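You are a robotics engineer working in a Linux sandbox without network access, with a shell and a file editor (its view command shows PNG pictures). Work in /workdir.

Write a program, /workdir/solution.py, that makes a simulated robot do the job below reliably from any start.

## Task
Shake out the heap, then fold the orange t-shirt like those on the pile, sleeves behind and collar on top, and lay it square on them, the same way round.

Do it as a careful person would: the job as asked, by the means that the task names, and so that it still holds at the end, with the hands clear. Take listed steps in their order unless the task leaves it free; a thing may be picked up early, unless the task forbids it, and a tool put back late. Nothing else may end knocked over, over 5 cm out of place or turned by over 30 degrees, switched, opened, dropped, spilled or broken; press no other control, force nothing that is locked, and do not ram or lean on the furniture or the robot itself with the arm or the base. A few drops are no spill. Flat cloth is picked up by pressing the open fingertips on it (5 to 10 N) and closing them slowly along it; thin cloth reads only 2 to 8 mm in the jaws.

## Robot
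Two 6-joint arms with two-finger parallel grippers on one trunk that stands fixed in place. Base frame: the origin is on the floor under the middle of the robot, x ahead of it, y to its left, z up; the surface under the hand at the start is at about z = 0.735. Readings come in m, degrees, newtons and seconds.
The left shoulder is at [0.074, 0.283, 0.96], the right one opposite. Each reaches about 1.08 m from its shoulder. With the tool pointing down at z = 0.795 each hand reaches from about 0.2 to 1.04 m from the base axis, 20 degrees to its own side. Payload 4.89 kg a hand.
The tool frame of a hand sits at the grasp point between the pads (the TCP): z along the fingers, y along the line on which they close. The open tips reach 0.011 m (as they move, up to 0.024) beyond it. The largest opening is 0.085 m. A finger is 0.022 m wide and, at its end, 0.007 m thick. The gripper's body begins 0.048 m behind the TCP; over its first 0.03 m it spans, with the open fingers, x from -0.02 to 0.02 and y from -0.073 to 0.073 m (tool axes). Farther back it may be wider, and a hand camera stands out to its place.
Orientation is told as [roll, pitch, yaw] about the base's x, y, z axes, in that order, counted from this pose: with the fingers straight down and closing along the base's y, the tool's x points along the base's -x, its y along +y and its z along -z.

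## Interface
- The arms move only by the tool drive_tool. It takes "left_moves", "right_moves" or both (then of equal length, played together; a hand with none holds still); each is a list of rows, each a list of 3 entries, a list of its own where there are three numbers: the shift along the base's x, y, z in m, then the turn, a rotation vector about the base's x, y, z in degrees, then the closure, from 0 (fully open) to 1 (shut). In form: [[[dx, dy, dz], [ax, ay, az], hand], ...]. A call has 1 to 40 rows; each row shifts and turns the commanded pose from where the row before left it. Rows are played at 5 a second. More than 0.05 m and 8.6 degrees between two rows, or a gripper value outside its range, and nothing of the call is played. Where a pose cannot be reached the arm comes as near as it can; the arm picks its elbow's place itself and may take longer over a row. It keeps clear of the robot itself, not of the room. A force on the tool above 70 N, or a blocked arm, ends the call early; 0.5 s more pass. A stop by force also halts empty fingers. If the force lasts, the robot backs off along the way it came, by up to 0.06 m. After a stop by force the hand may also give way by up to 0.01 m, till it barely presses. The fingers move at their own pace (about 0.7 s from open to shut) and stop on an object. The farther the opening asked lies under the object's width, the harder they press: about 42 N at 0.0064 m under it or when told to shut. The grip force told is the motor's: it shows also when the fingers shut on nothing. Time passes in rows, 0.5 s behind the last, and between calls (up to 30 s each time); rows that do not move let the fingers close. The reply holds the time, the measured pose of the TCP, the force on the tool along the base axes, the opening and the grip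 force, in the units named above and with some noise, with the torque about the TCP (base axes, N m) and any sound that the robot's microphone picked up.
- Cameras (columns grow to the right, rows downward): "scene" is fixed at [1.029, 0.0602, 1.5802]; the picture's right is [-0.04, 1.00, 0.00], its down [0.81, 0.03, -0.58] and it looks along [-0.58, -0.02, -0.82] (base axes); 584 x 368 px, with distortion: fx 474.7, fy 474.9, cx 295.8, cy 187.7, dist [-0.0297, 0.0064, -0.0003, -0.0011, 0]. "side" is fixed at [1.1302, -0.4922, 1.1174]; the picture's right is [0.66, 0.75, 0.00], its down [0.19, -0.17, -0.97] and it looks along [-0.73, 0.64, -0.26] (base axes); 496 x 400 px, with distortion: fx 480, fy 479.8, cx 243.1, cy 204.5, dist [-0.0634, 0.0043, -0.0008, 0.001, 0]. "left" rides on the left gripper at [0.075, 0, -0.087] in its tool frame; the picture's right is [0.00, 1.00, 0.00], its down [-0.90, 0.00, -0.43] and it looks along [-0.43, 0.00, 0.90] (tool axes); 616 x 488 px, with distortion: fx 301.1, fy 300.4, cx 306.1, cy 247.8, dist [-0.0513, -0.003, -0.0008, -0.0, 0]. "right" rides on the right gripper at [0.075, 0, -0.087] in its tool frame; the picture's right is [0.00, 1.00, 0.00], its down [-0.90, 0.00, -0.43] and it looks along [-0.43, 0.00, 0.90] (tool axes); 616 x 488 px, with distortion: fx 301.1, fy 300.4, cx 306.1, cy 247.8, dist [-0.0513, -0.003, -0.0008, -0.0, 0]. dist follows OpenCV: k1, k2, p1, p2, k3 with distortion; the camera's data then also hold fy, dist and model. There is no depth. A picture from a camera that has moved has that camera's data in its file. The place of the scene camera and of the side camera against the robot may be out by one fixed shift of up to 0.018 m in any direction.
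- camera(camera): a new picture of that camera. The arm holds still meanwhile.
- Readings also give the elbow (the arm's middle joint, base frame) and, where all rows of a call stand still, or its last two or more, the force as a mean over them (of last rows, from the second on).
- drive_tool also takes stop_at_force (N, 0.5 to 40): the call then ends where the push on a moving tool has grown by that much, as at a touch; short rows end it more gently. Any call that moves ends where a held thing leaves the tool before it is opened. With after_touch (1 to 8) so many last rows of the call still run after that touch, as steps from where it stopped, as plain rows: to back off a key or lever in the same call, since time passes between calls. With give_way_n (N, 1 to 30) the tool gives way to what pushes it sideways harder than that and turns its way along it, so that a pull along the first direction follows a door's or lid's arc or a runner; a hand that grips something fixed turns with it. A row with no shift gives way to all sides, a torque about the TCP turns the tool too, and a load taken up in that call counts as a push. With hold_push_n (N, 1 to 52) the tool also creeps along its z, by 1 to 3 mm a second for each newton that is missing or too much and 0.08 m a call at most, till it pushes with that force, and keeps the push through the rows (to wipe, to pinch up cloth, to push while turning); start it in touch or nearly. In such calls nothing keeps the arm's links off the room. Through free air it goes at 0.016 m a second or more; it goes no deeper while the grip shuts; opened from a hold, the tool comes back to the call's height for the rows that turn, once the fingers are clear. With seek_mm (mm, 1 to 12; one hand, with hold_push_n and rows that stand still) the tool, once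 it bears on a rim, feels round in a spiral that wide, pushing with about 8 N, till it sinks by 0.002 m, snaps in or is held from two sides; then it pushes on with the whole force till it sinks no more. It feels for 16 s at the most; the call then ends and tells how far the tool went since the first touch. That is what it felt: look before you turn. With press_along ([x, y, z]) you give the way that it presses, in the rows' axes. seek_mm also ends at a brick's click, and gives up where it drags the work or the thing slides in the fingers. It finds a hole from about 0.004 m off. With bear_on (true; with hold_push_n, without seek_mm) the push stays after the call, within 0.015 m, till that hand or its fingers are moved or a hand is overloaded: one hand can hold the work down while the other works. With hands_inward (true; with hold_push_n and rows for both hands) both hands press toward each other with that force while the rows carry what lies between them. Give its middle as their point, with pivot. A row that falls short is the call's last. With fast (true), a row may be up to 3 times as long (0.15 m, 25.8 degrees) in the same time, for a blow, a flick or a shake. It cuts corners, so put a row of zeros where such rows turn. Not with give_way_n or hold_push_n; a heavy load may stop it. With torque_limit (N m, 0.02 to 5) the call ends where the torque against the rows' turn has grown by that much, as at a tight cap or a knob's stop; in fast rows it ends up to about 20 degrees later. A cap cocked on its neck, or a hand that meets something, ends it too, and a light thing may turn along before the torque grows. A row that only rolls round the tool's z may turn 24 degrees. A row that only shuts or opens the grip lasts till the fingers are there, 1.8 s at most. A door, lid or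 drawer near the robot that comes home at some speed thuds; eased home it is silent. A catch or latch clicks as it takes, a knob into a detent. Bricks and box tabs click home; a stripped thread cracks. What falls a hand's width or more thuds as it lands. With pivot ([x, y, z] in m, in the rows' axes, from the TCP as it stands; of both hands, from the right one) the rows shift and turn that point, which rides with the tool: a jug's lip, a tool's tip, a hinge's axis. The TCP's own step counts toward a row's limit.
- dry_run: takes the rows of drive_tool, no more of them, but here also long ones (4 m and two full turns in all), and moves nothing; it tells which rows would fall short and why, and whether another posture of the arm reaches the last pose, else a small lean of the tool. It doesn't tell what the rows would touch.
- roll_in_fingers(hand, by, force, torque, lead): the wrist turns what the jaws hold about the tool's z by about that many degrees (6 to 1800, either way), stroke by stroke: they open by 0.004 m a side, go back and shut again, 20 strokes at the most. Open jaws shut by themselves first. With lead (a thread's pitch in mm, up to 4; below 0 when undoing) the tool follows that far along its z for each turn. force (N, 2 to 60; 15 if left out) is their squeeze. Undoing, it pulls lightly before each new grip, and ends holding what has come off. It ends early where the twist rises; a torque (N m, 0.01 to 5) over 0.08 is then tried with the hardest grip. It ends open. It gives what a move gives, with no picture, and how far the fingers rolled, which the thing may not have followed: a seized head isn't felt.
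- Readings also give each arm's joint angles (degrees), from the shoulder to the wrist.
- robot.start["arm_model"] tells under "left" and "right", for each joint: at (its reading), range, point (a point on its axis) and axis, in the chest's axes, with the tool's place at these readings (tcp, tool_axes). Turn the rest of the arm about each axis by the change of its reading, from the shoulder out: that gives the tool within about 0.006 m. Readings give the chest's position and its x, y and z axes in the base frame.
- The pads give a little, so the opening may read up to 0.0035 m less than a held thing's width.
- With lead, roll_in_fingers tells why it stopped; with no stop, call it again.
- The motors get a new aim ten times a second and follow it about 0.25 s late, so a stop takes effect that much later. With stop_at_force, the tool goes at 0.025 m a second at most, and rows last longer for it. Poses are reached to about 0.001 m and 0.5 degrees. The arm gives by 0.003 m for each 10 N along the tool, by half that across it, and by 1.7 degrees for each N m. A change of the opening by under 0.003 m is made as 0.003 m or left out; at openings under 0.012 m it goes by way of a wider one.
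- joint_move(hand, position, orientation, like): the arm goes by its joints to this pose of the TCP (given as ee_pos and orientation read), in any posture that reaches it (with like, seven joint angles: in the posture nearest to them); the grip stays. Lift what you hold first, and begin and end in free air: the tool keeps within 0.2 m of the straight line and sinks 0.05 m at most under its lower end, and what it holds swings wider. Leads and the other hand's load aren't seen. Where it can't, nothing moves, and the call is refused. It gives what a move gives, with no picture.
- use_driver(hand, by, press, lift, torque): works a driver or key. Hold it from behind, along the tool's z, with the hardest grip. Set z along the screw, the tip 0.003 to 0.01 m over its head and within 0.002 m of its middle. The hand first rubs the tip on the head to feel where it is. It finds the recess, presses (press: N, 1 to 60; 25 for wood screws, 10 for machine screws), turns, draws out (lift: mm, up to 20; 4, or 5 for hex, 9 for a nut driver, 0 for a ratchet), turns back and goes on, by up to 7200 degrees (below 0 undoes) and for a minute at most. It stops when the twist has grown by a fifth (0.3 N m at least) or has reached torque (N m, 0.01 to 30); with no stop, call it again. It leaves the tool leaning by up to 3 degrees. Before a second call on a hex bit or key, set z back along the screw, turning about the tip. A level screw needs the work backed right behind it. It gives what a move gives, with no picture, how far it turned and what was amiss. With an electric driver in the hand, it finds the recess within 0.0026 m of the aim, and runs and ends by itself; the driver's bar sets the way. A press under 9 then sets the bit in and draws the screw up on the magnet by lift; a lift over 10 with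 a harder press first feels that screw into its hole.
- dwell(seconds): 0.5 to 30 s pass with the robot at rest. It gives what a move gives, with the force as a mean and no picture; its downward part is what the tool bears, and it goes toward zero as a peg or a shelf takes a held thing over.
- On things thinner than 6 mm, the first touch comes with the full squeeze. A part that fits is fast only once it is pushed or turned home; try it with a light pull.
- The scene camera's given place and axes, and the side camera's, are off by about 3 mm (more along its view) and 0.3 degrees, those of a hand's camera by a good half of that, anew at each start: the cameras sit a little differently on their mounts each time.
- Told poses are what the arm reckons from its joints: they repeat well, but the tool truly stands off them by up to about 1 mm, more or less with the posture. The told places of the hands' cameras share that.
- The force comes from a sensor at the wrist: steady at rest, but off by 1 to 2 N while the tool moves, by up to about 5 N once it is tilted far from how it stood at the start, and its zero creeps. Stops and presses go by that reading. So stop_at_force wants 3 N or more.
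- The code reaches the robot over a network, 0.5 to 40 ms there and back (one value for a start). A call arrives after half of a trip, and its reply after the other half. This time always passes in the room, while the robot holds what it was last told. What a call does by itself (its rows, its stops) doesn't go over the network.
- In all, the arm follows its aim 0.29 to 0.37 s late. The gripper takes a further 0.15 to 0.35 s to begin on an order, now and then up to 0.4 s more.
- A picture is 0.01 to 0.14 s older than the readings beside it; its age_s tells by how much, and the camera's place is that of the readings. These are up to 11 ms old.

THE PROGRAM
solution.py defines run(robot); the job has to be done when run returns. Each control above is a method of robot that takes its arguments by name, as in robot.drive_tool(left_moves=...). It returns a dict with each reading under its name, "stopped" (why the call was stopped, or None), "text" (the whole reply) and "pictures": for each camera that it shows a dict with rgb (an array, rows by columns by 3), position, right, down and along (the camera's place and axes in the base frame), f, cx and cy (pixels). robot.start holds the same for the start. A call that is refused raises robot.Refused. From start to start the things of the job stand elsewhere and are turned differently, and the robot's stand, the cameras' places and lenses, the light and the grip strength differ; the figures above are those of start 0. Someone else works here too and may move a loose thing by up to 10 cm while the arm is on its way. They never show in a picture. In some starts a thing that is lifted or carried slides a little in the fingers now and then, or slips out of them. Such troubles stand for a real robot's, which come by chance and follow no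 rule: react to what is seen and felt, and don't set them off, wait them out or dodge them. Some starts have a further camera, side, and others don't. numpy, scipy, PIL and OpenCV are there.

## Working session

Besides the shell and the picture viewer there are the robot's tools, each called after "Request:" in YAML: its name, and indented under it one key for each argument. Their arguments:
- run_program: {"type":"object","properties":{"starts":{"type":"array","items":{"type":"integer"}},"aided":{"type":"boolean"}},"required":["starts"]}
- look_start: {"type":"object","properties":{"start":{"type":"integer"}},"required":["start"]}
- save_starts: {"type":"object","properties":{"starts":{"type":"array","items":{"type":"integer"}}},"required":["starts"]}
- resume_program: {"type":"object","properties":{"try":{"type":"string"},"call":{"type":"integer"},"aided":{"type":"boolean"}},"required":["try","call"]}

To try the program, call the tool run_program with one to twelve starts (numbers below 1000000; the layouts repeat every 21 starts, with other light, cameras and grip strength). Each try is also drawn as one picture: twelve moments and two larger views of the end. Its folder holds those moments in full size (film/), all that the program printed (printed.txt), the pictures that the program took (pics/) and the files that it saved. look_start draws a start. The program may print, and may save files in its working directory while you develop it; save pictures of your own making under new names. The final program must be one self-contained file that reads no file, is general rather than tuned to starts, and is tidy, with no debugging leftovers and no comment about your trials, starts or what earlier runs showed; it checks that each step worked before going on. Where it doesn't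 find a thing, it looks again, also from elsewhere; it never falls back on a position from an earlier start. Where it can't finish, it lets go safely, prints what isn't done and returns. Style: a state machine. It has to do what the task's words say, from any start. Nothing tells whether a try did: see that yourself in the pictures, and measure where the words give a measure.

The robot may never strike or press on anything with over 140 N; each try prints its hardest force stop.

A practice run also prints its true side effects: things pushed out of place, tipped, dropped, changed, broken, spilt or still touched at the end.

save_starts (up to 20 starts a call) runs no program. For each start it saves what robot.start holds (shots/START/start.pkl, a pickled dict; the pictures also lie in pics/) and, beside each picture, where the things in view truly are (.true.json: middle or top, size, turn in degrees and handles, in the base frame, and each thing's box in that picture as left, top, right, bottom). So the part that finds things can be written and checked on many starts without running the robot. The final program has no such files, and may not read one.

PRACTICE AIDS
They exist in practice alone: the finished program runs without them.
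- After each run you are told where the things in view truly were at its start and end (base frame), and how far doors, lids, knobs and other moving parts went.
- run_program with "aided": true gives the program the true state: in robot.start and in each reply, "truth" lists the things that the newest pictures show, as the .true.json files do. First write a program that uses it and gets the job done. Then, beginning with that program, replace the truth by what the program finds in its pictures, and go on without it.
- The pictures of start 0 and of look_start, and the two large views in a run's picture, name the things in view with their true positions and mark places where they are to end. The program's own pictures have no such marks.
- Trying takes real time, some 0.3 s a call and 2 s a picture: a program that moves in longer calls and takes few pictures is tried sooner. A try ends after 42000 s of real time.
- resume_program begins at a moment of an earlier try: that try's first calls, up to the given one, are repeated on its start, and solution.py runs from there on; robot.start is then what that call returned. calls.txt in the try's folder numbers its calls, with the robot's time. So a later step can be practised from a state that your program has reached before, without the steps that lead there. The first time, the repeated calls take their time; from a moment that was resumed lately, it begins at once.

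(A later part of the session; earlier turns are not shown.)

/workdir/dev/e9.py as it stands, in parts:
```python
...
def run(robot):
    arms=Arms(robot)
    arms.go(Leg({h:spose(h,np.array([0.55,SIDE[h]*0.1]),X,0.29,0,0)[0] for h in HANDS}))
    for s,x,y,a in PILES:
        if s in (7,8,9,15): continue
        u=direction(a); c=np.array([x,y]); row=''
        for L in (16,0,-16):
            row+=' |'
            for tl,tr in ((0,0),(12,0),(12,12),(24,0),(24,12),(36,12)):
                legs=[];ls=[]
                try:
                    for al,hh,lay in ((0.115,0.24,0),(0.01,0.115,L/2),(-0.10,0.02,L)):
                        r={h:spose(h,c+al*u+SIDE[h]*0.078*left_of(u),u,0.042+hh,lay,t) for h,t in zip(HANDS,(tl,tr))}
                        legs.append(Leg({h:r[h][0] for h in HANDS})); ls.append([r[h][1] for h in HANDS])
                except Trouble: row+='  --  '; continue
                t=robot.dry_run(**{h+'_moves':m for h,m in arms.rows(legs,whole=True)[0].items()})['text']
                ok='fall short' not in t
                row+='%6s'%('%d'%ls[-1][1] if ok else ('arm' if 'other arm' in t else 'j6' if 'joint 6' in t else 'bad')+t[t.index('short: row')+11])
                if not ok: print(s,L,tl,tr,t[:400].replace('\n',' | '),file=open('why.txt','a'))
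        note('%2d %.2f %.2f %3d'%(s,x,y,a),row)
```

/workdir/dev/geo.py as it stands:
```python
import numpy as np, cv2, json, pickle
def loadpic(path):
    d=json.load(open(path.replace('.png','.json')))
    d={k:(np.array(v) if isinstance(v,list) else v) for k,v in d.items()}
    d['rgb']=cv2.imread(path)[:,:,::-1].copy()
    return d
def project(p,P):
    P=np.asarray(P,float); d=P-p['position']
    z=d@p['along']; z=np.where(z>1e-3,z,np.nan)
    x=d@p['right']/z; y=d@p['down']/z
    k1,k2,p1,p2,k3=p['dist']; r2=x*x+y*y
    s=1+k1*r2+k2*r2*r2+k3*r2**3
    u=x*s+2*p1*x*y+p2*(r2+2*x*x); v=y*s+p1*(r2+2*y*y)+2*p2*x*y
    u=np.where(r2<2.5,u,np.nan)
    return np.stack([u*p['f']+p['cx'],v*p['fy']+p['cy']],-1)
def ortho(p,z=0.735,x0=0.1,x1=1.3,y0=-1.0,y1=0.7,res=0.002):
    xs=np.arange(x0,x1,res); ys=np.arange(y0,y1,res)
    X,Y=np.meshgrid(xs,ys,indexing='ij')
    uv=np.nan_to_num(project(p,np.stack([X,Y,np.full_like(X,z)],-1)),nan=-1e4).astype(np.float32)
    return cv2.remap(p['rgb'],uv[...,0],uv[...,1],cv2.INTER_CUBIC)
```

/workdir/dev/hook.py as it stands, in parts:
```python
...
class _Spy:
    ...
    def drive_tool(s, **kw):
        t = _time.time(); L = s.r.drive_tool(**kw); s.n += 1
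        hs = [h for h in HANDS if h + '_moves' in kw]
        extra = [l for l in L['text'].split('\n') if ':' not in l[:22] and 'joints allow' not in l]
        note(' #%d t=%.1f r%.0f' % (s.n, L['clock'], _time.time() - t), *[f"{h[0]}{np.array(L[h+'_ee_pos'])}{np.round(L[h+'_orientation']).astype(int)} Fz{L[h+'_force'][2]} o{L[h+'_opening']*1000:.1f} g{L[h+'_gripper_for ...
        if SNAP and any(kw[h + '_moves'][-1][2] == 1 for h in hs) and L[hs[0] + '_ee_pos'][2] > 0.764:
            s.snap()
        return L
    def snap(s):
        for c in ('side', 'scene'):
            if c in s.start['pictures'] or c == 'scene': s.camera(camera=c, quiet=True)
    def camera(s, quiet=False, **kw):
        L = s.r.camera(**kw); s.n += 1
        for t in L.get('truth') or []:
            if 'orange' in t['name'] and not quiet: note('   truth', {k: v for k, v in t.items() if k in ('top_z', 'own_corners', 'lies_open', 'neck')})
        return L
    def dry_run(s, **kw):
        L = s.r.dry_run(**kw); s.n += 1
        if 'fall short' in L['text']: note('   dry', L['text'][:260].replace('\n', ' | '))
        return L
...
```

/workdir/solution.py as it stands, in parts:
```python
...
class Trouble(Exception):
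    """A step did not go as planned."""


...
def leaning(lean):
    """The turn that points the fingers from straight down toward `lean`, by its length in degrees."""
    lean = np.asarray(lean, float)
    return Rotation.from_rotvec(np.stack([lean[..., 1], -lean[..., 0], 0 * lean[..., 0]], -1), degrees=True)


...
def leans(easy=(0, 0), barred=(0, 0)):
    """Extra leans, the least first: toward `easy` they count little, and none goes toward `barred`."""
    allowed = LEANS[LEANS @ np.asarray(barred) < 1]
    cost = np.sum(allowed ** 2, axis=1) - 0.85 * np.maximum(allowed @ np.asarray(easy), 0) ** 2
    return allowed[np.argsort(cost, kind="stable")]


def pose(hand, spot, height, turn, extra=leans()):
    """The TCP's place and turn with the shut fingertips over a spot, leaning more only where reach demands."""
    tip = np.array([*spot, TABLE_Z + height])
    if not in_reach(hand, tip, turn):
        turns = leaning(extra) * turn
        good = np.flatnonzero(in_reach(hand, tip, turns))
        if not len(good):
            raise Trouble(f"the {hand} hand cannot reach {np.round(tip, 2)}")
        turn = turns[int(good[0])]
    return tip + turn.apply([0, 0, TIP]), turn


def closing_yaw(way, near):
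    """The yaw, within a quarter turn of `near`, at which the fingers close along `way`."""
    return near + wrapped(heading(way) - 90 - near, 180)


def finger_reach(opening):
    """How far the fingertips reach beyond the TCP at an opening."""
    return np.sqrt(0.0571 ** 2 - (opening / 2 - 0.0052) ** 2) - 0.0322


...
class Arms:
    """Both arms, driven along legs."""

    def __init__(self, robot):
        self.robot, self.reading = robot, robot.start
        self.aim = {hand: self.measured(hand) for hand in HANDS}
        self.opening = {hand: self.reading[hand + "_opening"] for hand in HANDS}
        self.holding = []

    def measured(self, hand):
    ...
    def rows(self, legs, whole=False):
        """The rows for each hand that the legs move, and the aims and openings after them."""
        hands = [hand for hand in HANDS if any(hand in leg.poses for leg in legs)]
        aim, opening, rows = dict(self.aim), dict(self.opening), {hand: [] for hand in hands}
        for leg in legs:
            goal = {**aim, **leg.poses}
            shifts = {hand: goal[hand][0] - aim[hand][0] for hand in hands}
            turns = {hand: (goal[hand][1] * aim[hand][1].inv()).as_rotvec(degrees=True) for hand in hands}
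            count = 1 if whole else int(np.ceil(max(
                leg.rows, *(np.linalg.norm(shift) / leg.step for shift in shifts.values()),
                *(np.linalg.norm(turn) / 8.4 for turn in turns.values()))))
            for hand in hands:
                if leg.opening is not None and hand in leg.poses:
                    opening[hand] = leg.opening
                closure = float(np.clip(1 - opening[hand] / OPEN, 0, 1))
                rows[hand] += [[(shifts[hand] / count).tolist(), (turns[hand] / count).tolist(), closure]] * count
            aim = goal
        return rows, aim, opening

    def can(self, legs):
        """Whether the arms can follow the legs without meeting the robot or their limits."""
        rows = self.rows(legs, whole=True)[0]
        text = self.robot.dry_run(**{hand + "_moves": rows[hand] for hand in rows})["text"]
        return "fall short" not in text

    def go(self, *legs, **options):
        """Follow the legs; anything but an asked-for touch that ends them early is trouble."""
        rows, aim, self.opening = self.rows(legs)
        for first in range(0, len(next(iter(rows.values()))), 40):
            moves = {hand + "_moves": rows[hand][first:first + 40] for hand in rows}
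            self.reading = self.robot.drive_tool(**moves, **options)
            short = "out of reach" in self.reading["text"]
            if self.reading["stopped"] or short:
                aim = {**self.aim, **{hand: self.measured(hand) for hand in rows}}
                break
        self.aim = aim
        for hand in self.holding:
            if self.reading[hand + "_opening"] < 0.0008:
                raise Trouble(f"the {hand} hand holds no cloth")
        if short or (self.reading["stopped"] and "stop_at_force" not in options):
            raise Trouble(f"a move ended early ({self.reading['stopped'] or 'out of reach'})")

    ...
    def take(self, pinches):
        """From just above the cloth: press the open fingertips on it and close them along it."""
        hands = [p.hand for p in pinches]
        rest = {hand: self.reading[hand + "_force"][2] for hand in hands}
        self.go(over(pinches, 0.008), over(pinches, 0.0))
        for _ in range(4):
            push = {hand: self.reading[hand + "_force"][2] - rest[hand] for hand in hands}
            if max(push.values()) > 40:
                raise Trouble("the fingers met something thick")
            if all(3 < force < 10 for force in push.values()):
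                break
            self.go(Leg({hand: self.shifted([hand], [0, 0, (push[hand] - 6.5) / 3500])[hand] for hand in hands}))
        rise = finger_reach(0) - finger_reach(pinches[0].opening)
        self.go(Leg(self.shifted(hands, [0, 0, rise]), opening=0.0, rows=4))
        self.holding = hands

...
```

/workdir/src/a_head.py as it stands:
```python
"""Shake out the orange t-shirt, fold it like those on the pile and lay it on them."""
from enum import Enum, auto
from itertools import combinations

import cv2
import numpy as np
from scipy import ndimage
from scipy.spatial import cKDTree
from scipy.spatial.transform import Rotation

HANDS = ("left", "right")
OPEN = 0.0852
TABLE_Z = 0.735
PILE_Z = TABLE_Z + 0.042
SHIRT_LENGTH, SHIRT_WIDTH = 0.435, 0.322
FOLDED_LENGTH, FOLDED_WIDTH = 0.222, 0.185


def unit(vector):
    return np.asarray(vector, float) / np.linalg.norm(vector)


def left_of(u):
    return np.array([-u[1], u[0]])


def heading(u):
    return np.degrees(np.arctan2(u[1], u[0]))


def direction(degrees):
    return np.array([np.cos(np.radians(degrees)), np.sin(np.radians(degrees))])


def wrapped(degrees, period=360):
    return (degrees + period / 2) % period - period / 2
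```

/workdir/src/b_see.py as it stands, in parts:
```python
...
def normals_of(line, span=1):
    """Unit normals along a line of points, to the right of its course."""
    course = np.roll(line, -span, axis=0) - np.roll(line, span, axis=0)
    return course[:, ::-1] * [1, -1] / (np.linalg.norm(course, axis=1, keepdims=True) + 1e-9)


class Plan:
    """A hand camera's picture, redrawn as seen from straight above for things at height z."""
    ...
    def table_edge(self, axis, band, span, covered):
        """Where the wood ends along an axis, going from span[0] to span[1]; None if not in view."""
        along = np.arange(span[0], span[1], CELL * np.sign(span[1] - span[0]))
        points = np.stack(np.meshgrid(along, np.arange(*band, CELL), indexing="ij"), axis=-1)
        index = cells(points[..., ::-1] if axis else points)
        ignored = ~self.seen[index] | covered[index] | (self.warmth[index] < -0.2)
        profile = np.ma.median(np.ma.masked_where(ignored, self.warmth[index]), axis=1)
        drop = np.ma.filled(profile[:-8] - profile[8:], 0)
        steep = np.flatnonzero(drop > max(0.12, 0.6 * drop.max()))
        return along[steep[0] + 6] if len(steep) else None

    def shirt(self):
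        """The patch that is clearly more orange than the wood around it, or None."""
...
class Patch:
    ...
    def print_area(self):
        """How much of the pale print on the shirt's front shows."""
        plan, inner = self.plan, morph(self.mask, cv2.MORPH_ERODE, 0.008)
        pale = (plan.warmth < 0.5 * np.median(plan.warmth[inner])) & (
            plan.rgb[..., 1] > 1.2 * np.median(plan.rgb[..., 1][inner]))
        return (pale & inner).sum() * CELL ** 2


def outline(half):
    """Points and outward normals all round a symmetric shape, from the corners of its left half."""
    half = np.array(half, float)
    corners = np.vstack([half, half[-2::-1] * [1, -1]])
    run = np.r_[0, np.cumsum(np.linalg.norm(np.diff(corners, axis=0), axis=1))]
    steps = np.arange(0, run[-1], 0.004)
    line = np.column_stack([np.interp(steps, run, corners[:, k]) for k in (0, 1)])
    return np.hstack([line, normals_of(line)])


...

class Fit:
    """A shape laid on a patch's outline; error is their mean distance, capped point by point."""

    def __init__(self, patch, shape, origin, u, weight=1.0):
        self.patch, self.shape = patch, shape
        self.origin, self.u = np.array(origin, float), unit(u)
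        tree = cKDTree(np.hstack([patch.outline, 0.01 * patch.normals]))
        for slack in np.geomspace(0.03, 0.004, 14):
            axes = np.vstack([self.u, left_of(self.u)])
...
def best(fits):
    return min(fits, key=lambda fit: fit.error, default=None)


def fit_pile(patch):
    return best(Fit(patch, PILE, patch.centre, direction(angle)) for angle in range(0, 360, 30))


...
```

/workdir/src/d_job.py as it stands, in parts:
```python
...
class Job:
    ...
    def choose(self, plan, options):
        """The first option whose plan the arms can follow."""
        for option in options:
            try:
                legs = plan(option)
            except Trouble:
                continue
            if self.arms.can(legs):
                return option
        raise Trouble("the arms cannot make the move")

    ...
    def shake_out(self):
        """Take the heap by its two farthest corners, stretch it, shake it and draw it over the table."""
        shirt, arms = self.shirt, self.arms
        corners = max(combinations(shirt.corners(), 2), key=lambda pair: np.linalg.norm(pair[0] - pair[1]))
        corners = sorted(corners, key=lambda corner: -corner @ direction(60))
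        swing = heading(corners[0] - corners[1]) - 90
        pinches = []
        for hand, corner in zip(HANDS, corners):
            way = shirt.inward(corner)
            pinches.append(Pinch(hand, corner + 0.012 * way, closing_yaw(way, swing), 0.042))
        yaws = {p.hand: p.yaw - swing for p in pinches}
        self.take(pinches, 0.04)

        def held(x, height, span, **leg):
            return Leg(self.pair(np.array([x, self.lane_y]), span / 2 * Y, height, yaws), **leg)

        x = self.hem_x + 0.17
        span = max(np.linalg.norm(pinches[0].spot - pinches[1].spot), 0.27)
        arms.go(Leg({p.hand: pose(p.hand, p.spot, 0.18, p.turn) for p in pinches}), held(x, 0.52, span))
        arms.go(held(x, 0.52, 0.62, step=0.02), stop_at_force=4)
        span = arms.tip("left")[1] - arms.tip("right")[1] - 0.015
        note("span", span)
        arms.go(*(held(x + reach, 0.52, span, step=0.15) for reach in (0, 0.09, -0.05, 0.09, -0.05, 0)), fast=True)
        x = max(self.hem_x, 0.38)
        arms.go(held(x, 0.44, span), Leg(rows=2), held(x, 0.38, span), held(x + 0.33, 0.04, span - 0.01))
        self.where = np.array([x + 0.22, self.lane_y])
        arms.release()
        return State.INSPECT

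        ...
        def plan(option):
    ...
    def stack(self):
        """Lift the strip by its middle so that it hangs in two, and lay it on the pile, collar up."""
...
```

View /workdir/dev/o.png

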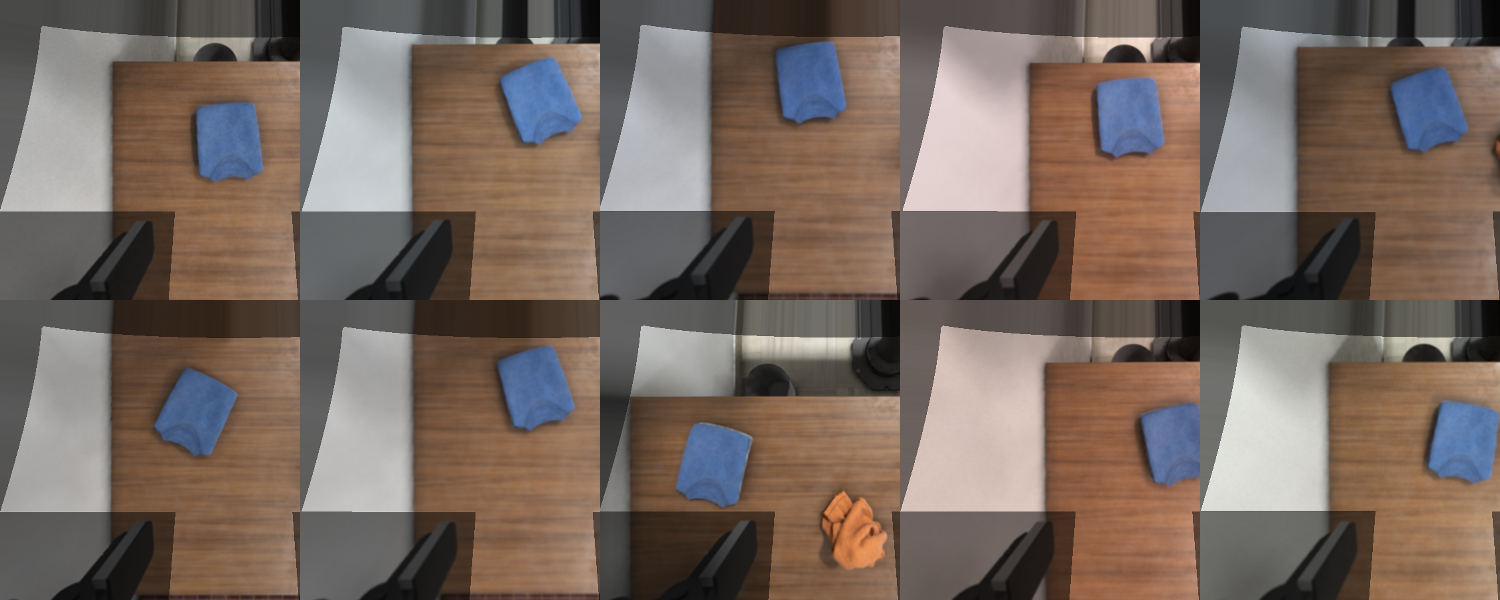

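```bash
cd /workdir; cp -r src dev/src_v1; cat > src/c_move.py <<'E'


# ---------------------------------------------------------------- moving

SHOULDER = {"left": np.array([0.06, 0.42, 0.96]), "right": np.array([0.06, -0.42, 0.96])}
SIDE = {"left": 1, "right": -1}
TIP = 0.024                                  # how far the shut fingertips reach beyond the TCP
CAMERA = np.array([-0.075, 0, 0.087 + TIP])  # from the fingertips, with the fingers pointing down
LEANS = np.stack(np.mgrid[-60:61:2, -60:61:2], axis=-1).reshape(-1, 2).astype(float)


class Trouble(Exception):
    """A step did not go as planned."""


def other(hand):
    return HANDS[1 - HANDS.index(hand)]


def leaning(lean):
    """The turn that points the fingers from straight down toward `lean`, by its length in degrees."""
    lean = np.asarray(lean, float)
    return Rotation.from_rotvec(np.stack([lean[..., 1], -lean[..., 0], 0 * lean[..., 0]], -1), degrees=True)


def turned(yaw, lean=(0, 0)):
    return leaning(lean) * Rotation.from_euler("z", yaw, degrees=True)


def leans(easy=(0, 0), barred=(0, 0)):
    """Extra leans, the least first: toward `easy` they count little, and none goes toward `barred`."""
    allowed = LEANS[LEANS @ np.asarray(barred) < 1]
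    cost = np.sum(allowed ** 2, axis=1) - 0.85 * np.maximum(allowed @ np.asarray(easy), 0) ** 2
    return allowed[np.argsort(cost, kind="stable")]


def closing_yaw(way, near):
    """The yaw, within a quarter turn of `near`, at which the fingers close along `way`."""
    return near + wrapped(heading(way) - 90 - near, 180)


def finger_reach(opening):
    """How far the fingertips reach beyond the TCP at an opening."""
    return np.sqrt(0.0571 ** 2 - (opening / 2 - 0.0052) ** 2) - 0.0322


@dataclass
class Leg:
    """A straight piece of a path: the hands' goals, their opening, the longest row and the fewest rows."""
    poses: dict = field(default_factory=dict)
    opening: float = None
    step: float = 0.048
    rows: int = 1


@dataclass
class Pinch:
    """Where and how one hand takes up flat cloth; `place` is the TCP's with the open tips on it."""
    hand: str
    spot: np.ndarray
    yaw: float
    opening: float
    place: np.ndarray
    turn: Rotation


def over(pinches, height):
    poses = {p.hand: (p.place + p.turn.apply([0, 0, height]), p.turn) for p in pinches}
    return Leg(poses, opening=pinches[0].opening)


def approach(pinches):
    return [over(pinches, 0.16), over(pinches, 0.07)]


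class Arms:
    """Both arms, driven along legs."""

    def __init__(self, robot):
        self.robot, self.reading = robot, robot.start
        self.aim = {hand: self.measured(hand) for hand in HANDS}
        self.opening = {hand: self.reading[hand + "_opening"] for hand in HANDS}
        self.holding = []       # the pinches by which cloth is held
        self.wall_y = -np.inf   # the arms stay to the left of this

    def measured(self, hand):
        turn = Rotation.from_euler("xyz", self.reading[hand + "_orientation"], degrees=True)
        return np.array(self.reading[hand + "_ee_pos"], float), turn

    def tip(self, hand):
        place, turn = self.aim[hand]
        return place - turn.apply([0, 0, TIP])

    def has_cloth(self, hand):
        return self.reading[hand + "_opening"] > 0.0008

    def in_reach(self, hand, tip, turn):
        """Whether the arm is neither stretched out, nor folded onto its own base, nor at the wall."""
        fingers = turn.apply([0, 0, -1])
        wrist = tip - (TIP + 0.242) * fingers - SHOULDER[hand]
        radius = np.linalg.norm(wrist[..., :2], axis=-1)
        angle = np.arctan2(wrist[..., 1], wrist[..., 0]) + SIDE[hand] * np.arcsin(0.133 / np.maximum(radius, 0.14))
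        out = np.stack([np.cos(angle), np.sin(angle), 0 * angle], axis=-1)
        link = np.cross(np.cross([0, 0, 1], out), fingers)
        forearm_end = wrist + 0.1 * link / np.linalg.norm(link, axis=-1, keepdims=True)
        forearm_out = np.sum(forearm_end * out, axis=-1)
        rightmost = np.minimum(SHOULDER[hand][1] + np.minimum(forearm_out * out[..., 1], wrist[..., 1]) - 0.085,
                               (tip + turn.apply(CAMERA))[..., 1] - 0.04)
        return ((np.hypot(forearm_out, forearm_end[..., 2]) < 0.803) & (radius > 0.275)
                & (fingers[..., 2] < -0.45) & (rightmost > self.wall_y))

    def pose(self, hand, spot, height, turn, extra=leans()):
        """The TCP's place and turn with the shut fingertips over a spot, leaning more only where reach demands."""
        tip = np.array([*spot, TABLE_Z + height])
        if not self.in_reach(hand, tip, turn):
            turns = leaning(extra) * turn
            good = np.flatnonzero(self.in_reach(hand, tip, turns))
            if not len(good):
                raise Trouble(f"the {hand} hand cannot reach {np.round(tip, 2)}")
            turn = turns[int(good[0])]
        return tip + turn.apply([0, 0, TIP]), turn

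    def pinch(self, hand, spot, yaw, opening, floor=0.0):
        """A pinch on cloth that lies `floor` above the table; the hand leans only so that both tips touch."""
        about_jaws = np.array(sorted(range(-30, 31, 2), key=abs))[:, None] * direction(yaw)
        turn = self.pose(hand, spot, floor + 0.03, turned(yaw), about_jaws)[1]
        up = turn.apply([0, 0, 1])
        clearance = finger_reach(opening) * up[2] + 0.011 * np.linalg.norm(up[:2]) - 0.0005
        place = np.array([*(spot + 0.012 * up[:2]), TABLE_Z + floor + clearance])
        return Pinch(hand, np.array(spot), yaw, opening, place, turn)

    def shifted(self, hands, shift):
        return {hand: (self.aim[hand][0] + shift, self.aim[hand][1]) for hand in hands}

    def rows(self, legs, whole=False):
        """The rows for each hand that the legs move, and the aims and openings after them."""
        hands = [hand for hand in HANDS if any(hand in leg.poses for leg in legs)]
        aim, opening, rows = dict(self.aim), dict(self.opening), {hand: [] for hand in hands}
        for leg in legs:
            goal = {**aim, **leg.poses}
            shifts = {hand: goal[hand][0] - aim[hand][0] for hand in hands}
            turns = {hand: (goal[hand][1] * aim[hand][1].inv()).as_rotvec(degrees=True) for hand in hands}
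            count = 1 if whole else int(np.ceil(max(
                leg.rows, *(np.linalg.norm(shift) / leg.step for shift in shifts.values()),
                *(np.linalg.norm(turn) / 8.4 for turn in turns.values()))))
            for hand in hands:
                if leg.opening is not None and hand in leg.poses:
                    opening[hand] = leg.opening
                closure = float(np.clip(1 - opening[hand] / OPEN, 0, 1))
                rows[hand] += [[(shifts[hand] / count).tolist(), (turns[hand] / count).tolist(), closure]] * count
            aim = goal
        return rows, aim, opening

    def can(self, legs):
        """Whether the arms can follow the legs without meeting the robot or their limits."""
        rows = self.rows(legs, whole=True)[0]
        return "fall short" not in self.robot.dry_run(**{hand + "_moves": rows[hand] for hand in rows})["text"]

    def choose(self, plan, options):
        """The first option whose legs, given by `plan`, the arms can follow."""
        for option in options:
            with suppress(Trouble):
                if self.can(plan(option)):
                    return option
        raise Trouble("the arms cannot make the move")

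    def go(self, *legs, **options):
        """Follow the legs; lost cloth, or an early end other than an asked-for touch, is trouble."""
        rows, aim, opening = self.rows(legs)
        for first in range(0, len(next(iter(rows.values()))), 40):
            moves = {hand + "_moves": rows[hand][first:first + 40] for hand in rows}
            self.reading = self.robot.drive_tool(**moves, **options)
            short = "out of reach" in self.reading["text"]
            if self.reading["stopped"] or short:
                aim = {**self.aim, **{hand: self.measured(hand) for hand in rows}}
                break
        self.aim, self.opening = aim, opening
        self.check_hold()
        if short or (self.reading["stopped"] and "stop_at_force" not in options):
            raise Trouble(f"a move ended early ({self.reading['stopped'] or 'out of reach'})")

    def check_hold(self):
        for p in self.holding:
            if not self.has_cloth(p.hand):
                raise Trouble(f"the {p.hand} hand holds no cloth")

    def view(self, hand, z):
        picture = self.robot.camera(camera=hand)["pictures"][hand]
        return Plan(picture, z, self.opening[hand])

    def take(self, pinches):
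        """From just above the cloth: press the open fingertips on it and close them along it."""
        hands = [p.hand for p in pinches]
        rest = {hand: self.reading[hand + "_force"][2] for hand in hands}
        self.go(over(pinches, 0.012), replace(over(pinches, 0.0), rows=2))
        for _ in range(5):
            push = {hand: self.reading[hand + "_force"][2] - rest[hand] for hand in hands}
            if all(4 < force < 11 for force in push.values()):
                break
            self.go(Leg({hand: self.shifted([hand], [0, 0, (push[hand] - 7) / 3500])[hand] for hand in hands}))
        rise = finger_reach(0) - finger_reach(pinches[0].opening)
        self.holding = pinches
        self.go(Leg(self.shifted(hands, [0, 0, rise]), opening=0.0, rows=2))

    def release(self, away=(0, 0), opening=0.024):
        """Open a little and rise off the cloth, drawing `away` from it."""
        hands, self.holding = [p.hand for p in self.holding], []
        self.go(Leg(self.shifted(hands, 0), opening=opening, rows=2), Leg(self.shifted(hands, [*away, 0.05])))
E
python3 - <<'E'
p='/workdir/src/a_head.py'; s=open(p).read()
s=s.replace("from enum import Enum, auto\n","from collections import Counter\nfrom contextlib import suppress\nfrom dataclasses import dataclass, field, replace\nfrom enum import Enum, auto\n")
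s=s.replace("from itertools import combinations","from itertools import combinations, product")
s=s.replace("FOLDED_LENGTH, FOLDED_WIDTH = 0.222, 0.185\n","FOLDED_LENGTH, FOLDED_WIDTH = 0.225, 0.187\nSTRIP_WIDTH = 0.17  # narrower than the pile, as the side folds spread when the strip is doubled\nX, Y = np.eye(2)\n")
open(p,'w').write(s)
p='/workdir/src/b_see.py'; s=open(p).read()
s=s.replace("going from span[0] to span[1]; None if not in view.","going from span[0] to span[1] at the farthest.")
s=s.replace("if len(steep) else None\n\n    def shirt","if len(steep) else span[1]\n\n    def shirt")
old=s[s.index("def outline(half)"):s.index("class Fit:")]
new='''def outline(left, right=None):
    """Points and outward normals all round a shape, from the corners of its left and mirrored right half."""
    corners = np.vstack([left, np.array(right or left)[-2::-1] * [1, -1]])
    run = np.r_[0, np.cumsum(np.linalg.norm(np.diff(corners, axis=0), axis=1))]
    steps = np.arange(0, run[-1], 0.004)
    line = np.column_stack([np.interp(steps, run, corners[:, k]) for k in (0, 1)])
    return np.hstack([line, normals_of(line)])


# Shapes as (toward the collar, to the left): the shirt from between its neck points, the pile from its middle.
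COLLAR = [(-0.015, 0), (-0.011, 0.035), (0, 0.052)]
OPEN_SIDE = COLLAR + [(-0.045, 0.135), (-0.1, 0.195), (-0.17, 0.195), (-0.177, 0.16),
                      (-SHIRT_LENGTH, SHIRT_WIDTH / 2), (-SHIRT_LENGTH, 0)]
FOLDED_SIDE = COLLAR + [(-0.017, STRIP_WIDTH / 2), (-SHIRT_LENGTH, STRIP_WIDTH / 2), (-SHIRT_LENGTH, 0)]
FLAT, HALF_FOLDED, STRIP = outline(OPEN_SIDE), outline(OPEN_SIDE, FOLDED_SIDE), outline(FOLDED_SIDE)
HEM = FLAT[FLAT[:, 0] < 0.13 - SHIRT_LENGTH]
PILE = outline([(0.096, 0), (0.099, 0.025), (0.107, 0.049), (0.095, 0.066), (0.086, 0.09), (0, 0.088),
                (-0.101, 0.082), (-0.107, 0.06), (-0.11, 0)])


'''
s=s.replace(old,new)
old=s[s.index("def fit_pile("):]
new='''def fit_whole(patch, shape):
    """A shape laid on a patch, whichever way that is turned."""
    middle = shape[:, :2].mean(axis=0)
    ways = (direction(angle) for angle in range(0, 360, 30))
    return best(Fit(patch, shape, patch.centre - middle[0] * u - middle[1] * left_of(u), u) for u in ways)


def fit_hem(patch):
    """The hem with the lower part of both side seams, or None."""
    fits = []
    for a, b in combinations(patch.corners(), 2):
        if abs(np.linalg.norm(a - b) - SHIRT_WIDTH) < 0.06:
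            u = left_of(unit(a - b))
            u = u * np.sign(u @ (patch.centre - a) + 1e-9)
            fits.append(Fit(patch, HEM, (a + b) / 2 + SHIRT_LENGTH * u, u))
    fit = best(fits)
    return fit if fit and fit.error < 0.0055 else None
'''
s=s.replace(old,new)
open(p,'w').write(s)
E
cat > dev/t11.py <<'E'
exec(open('dev/t6.py').read().split("if __name__")[0])
for fn in sorted(glob.glob('runs/00[3-8]*/pics/*left.png'))+[f'runs/011_start6/pics/{k}_left.png' for k in ('035','052','068','084')]:
    if '000_' in fn: continue
    p=Plan(loadpic(fn),0.739).shirt()
    if p is None or p.area<0.05: continue
    t=time.time(); F=[fit_whole(p,S) for S in (FLAT,HALF_FOLDED,STRIP)]; h=fit_hem(p)
    print(fn[5:],p.whole,round(p.area,4),[(round(f.error*1000,1),round(heading(f.u))) for f in F],h and round(h.error,4),round(p.print_area(),4),round(time.time()-t,1))
E
python3 dev/t11.py | sed 's/np.float64//g'
```

```text
003_start2/pics/018_left.png True 0.1023 [((6.4), -178), ((14.0), -170), ((16.2), -180)] 0.0018 0.0 0.2
003_start6/pics/018_left.png True 0.0993 [((5.7), -172), ((11.1), -173), ((15.8), -176)] 0.0025 0.0 0.2
004_start6/pics/039_left.png False 0.137 [((3.2), -179), ((10.5), -179), ((19.0), 42)] 0.0029 0.0 0.2
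005_start6/pics/051_left.png False 0.1168 [((12.6), 172), ((15.6), 151), ((17.2), 44)] 0.0023 0.0 0.2
005_start6/pics/061_left.png False 0.1169 [((12.9), 172), ((15.6), 151), ((17.3), 43)] 0.0022 0.0 0.2
005_start6/pics/073_left.png True 0.079 [((15.1), -117), ((15.1), -180), ((15.4), 0)] None 0.0 0.2
006_start6/pics/034_left.png False 0.1416 [((5.2), -3), ((15.6), 79), ((19.6), -177)] 0.0024 0.0033 0.2
006_start6/pics/047_left.png False 0.1087 [((12.9), 179), ((7.9), -4), ((16.6), 12)] None 0.0029 0.2
006_start6/pics/065_left.png True 0.0877 [((15.5), -1), ((10.8), 177), ((12.9), -176)] None 0.0031 0.2
007_start6/pics/082_left.png False 0.0517 [((13.0), 141), ((13.1), -86), ((14.9), -86)] None 0.003 0.2
008_start6/pics/036_left.png False 0.1276 [((9.5), -8), ((16.5), -153), ((18.9), 128)] 0.0018 0.0033 0.2
008_start6/pics/055_left.png False 0.0978 [((14.0), -3), ((10.7), -7), ((18.0), -172)] 0.0053 0.0034 0.2
008_start6/pics/073_left.png True 0.0643 [((15.3), 170), ((18.2), -32), ((8.1), 173)] None 0.0033 0.2
011_start6/pics/035_left.png True 0.1033 [((13.5), 2), ((14.8), -83), ((19.4), -139)] 0.002 0.0001 0.2
011_start6/pics/052_left.png True 0.1381 [((2.6), 0), ((10.3), 0), ((19.2), 142)] 0.0015 0.0031 0.2
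011_start6/pics/068_left.png True 0.1077 [((13.3), 2), ((3.2), 1), ((17.1), -13)] None 0.0032 0.2
011_start6/pics/084_left.png True 0.0785 [((19.8), -172), ((12.6), 1), ((5.2), 1)] None 0.0034 0.2
```

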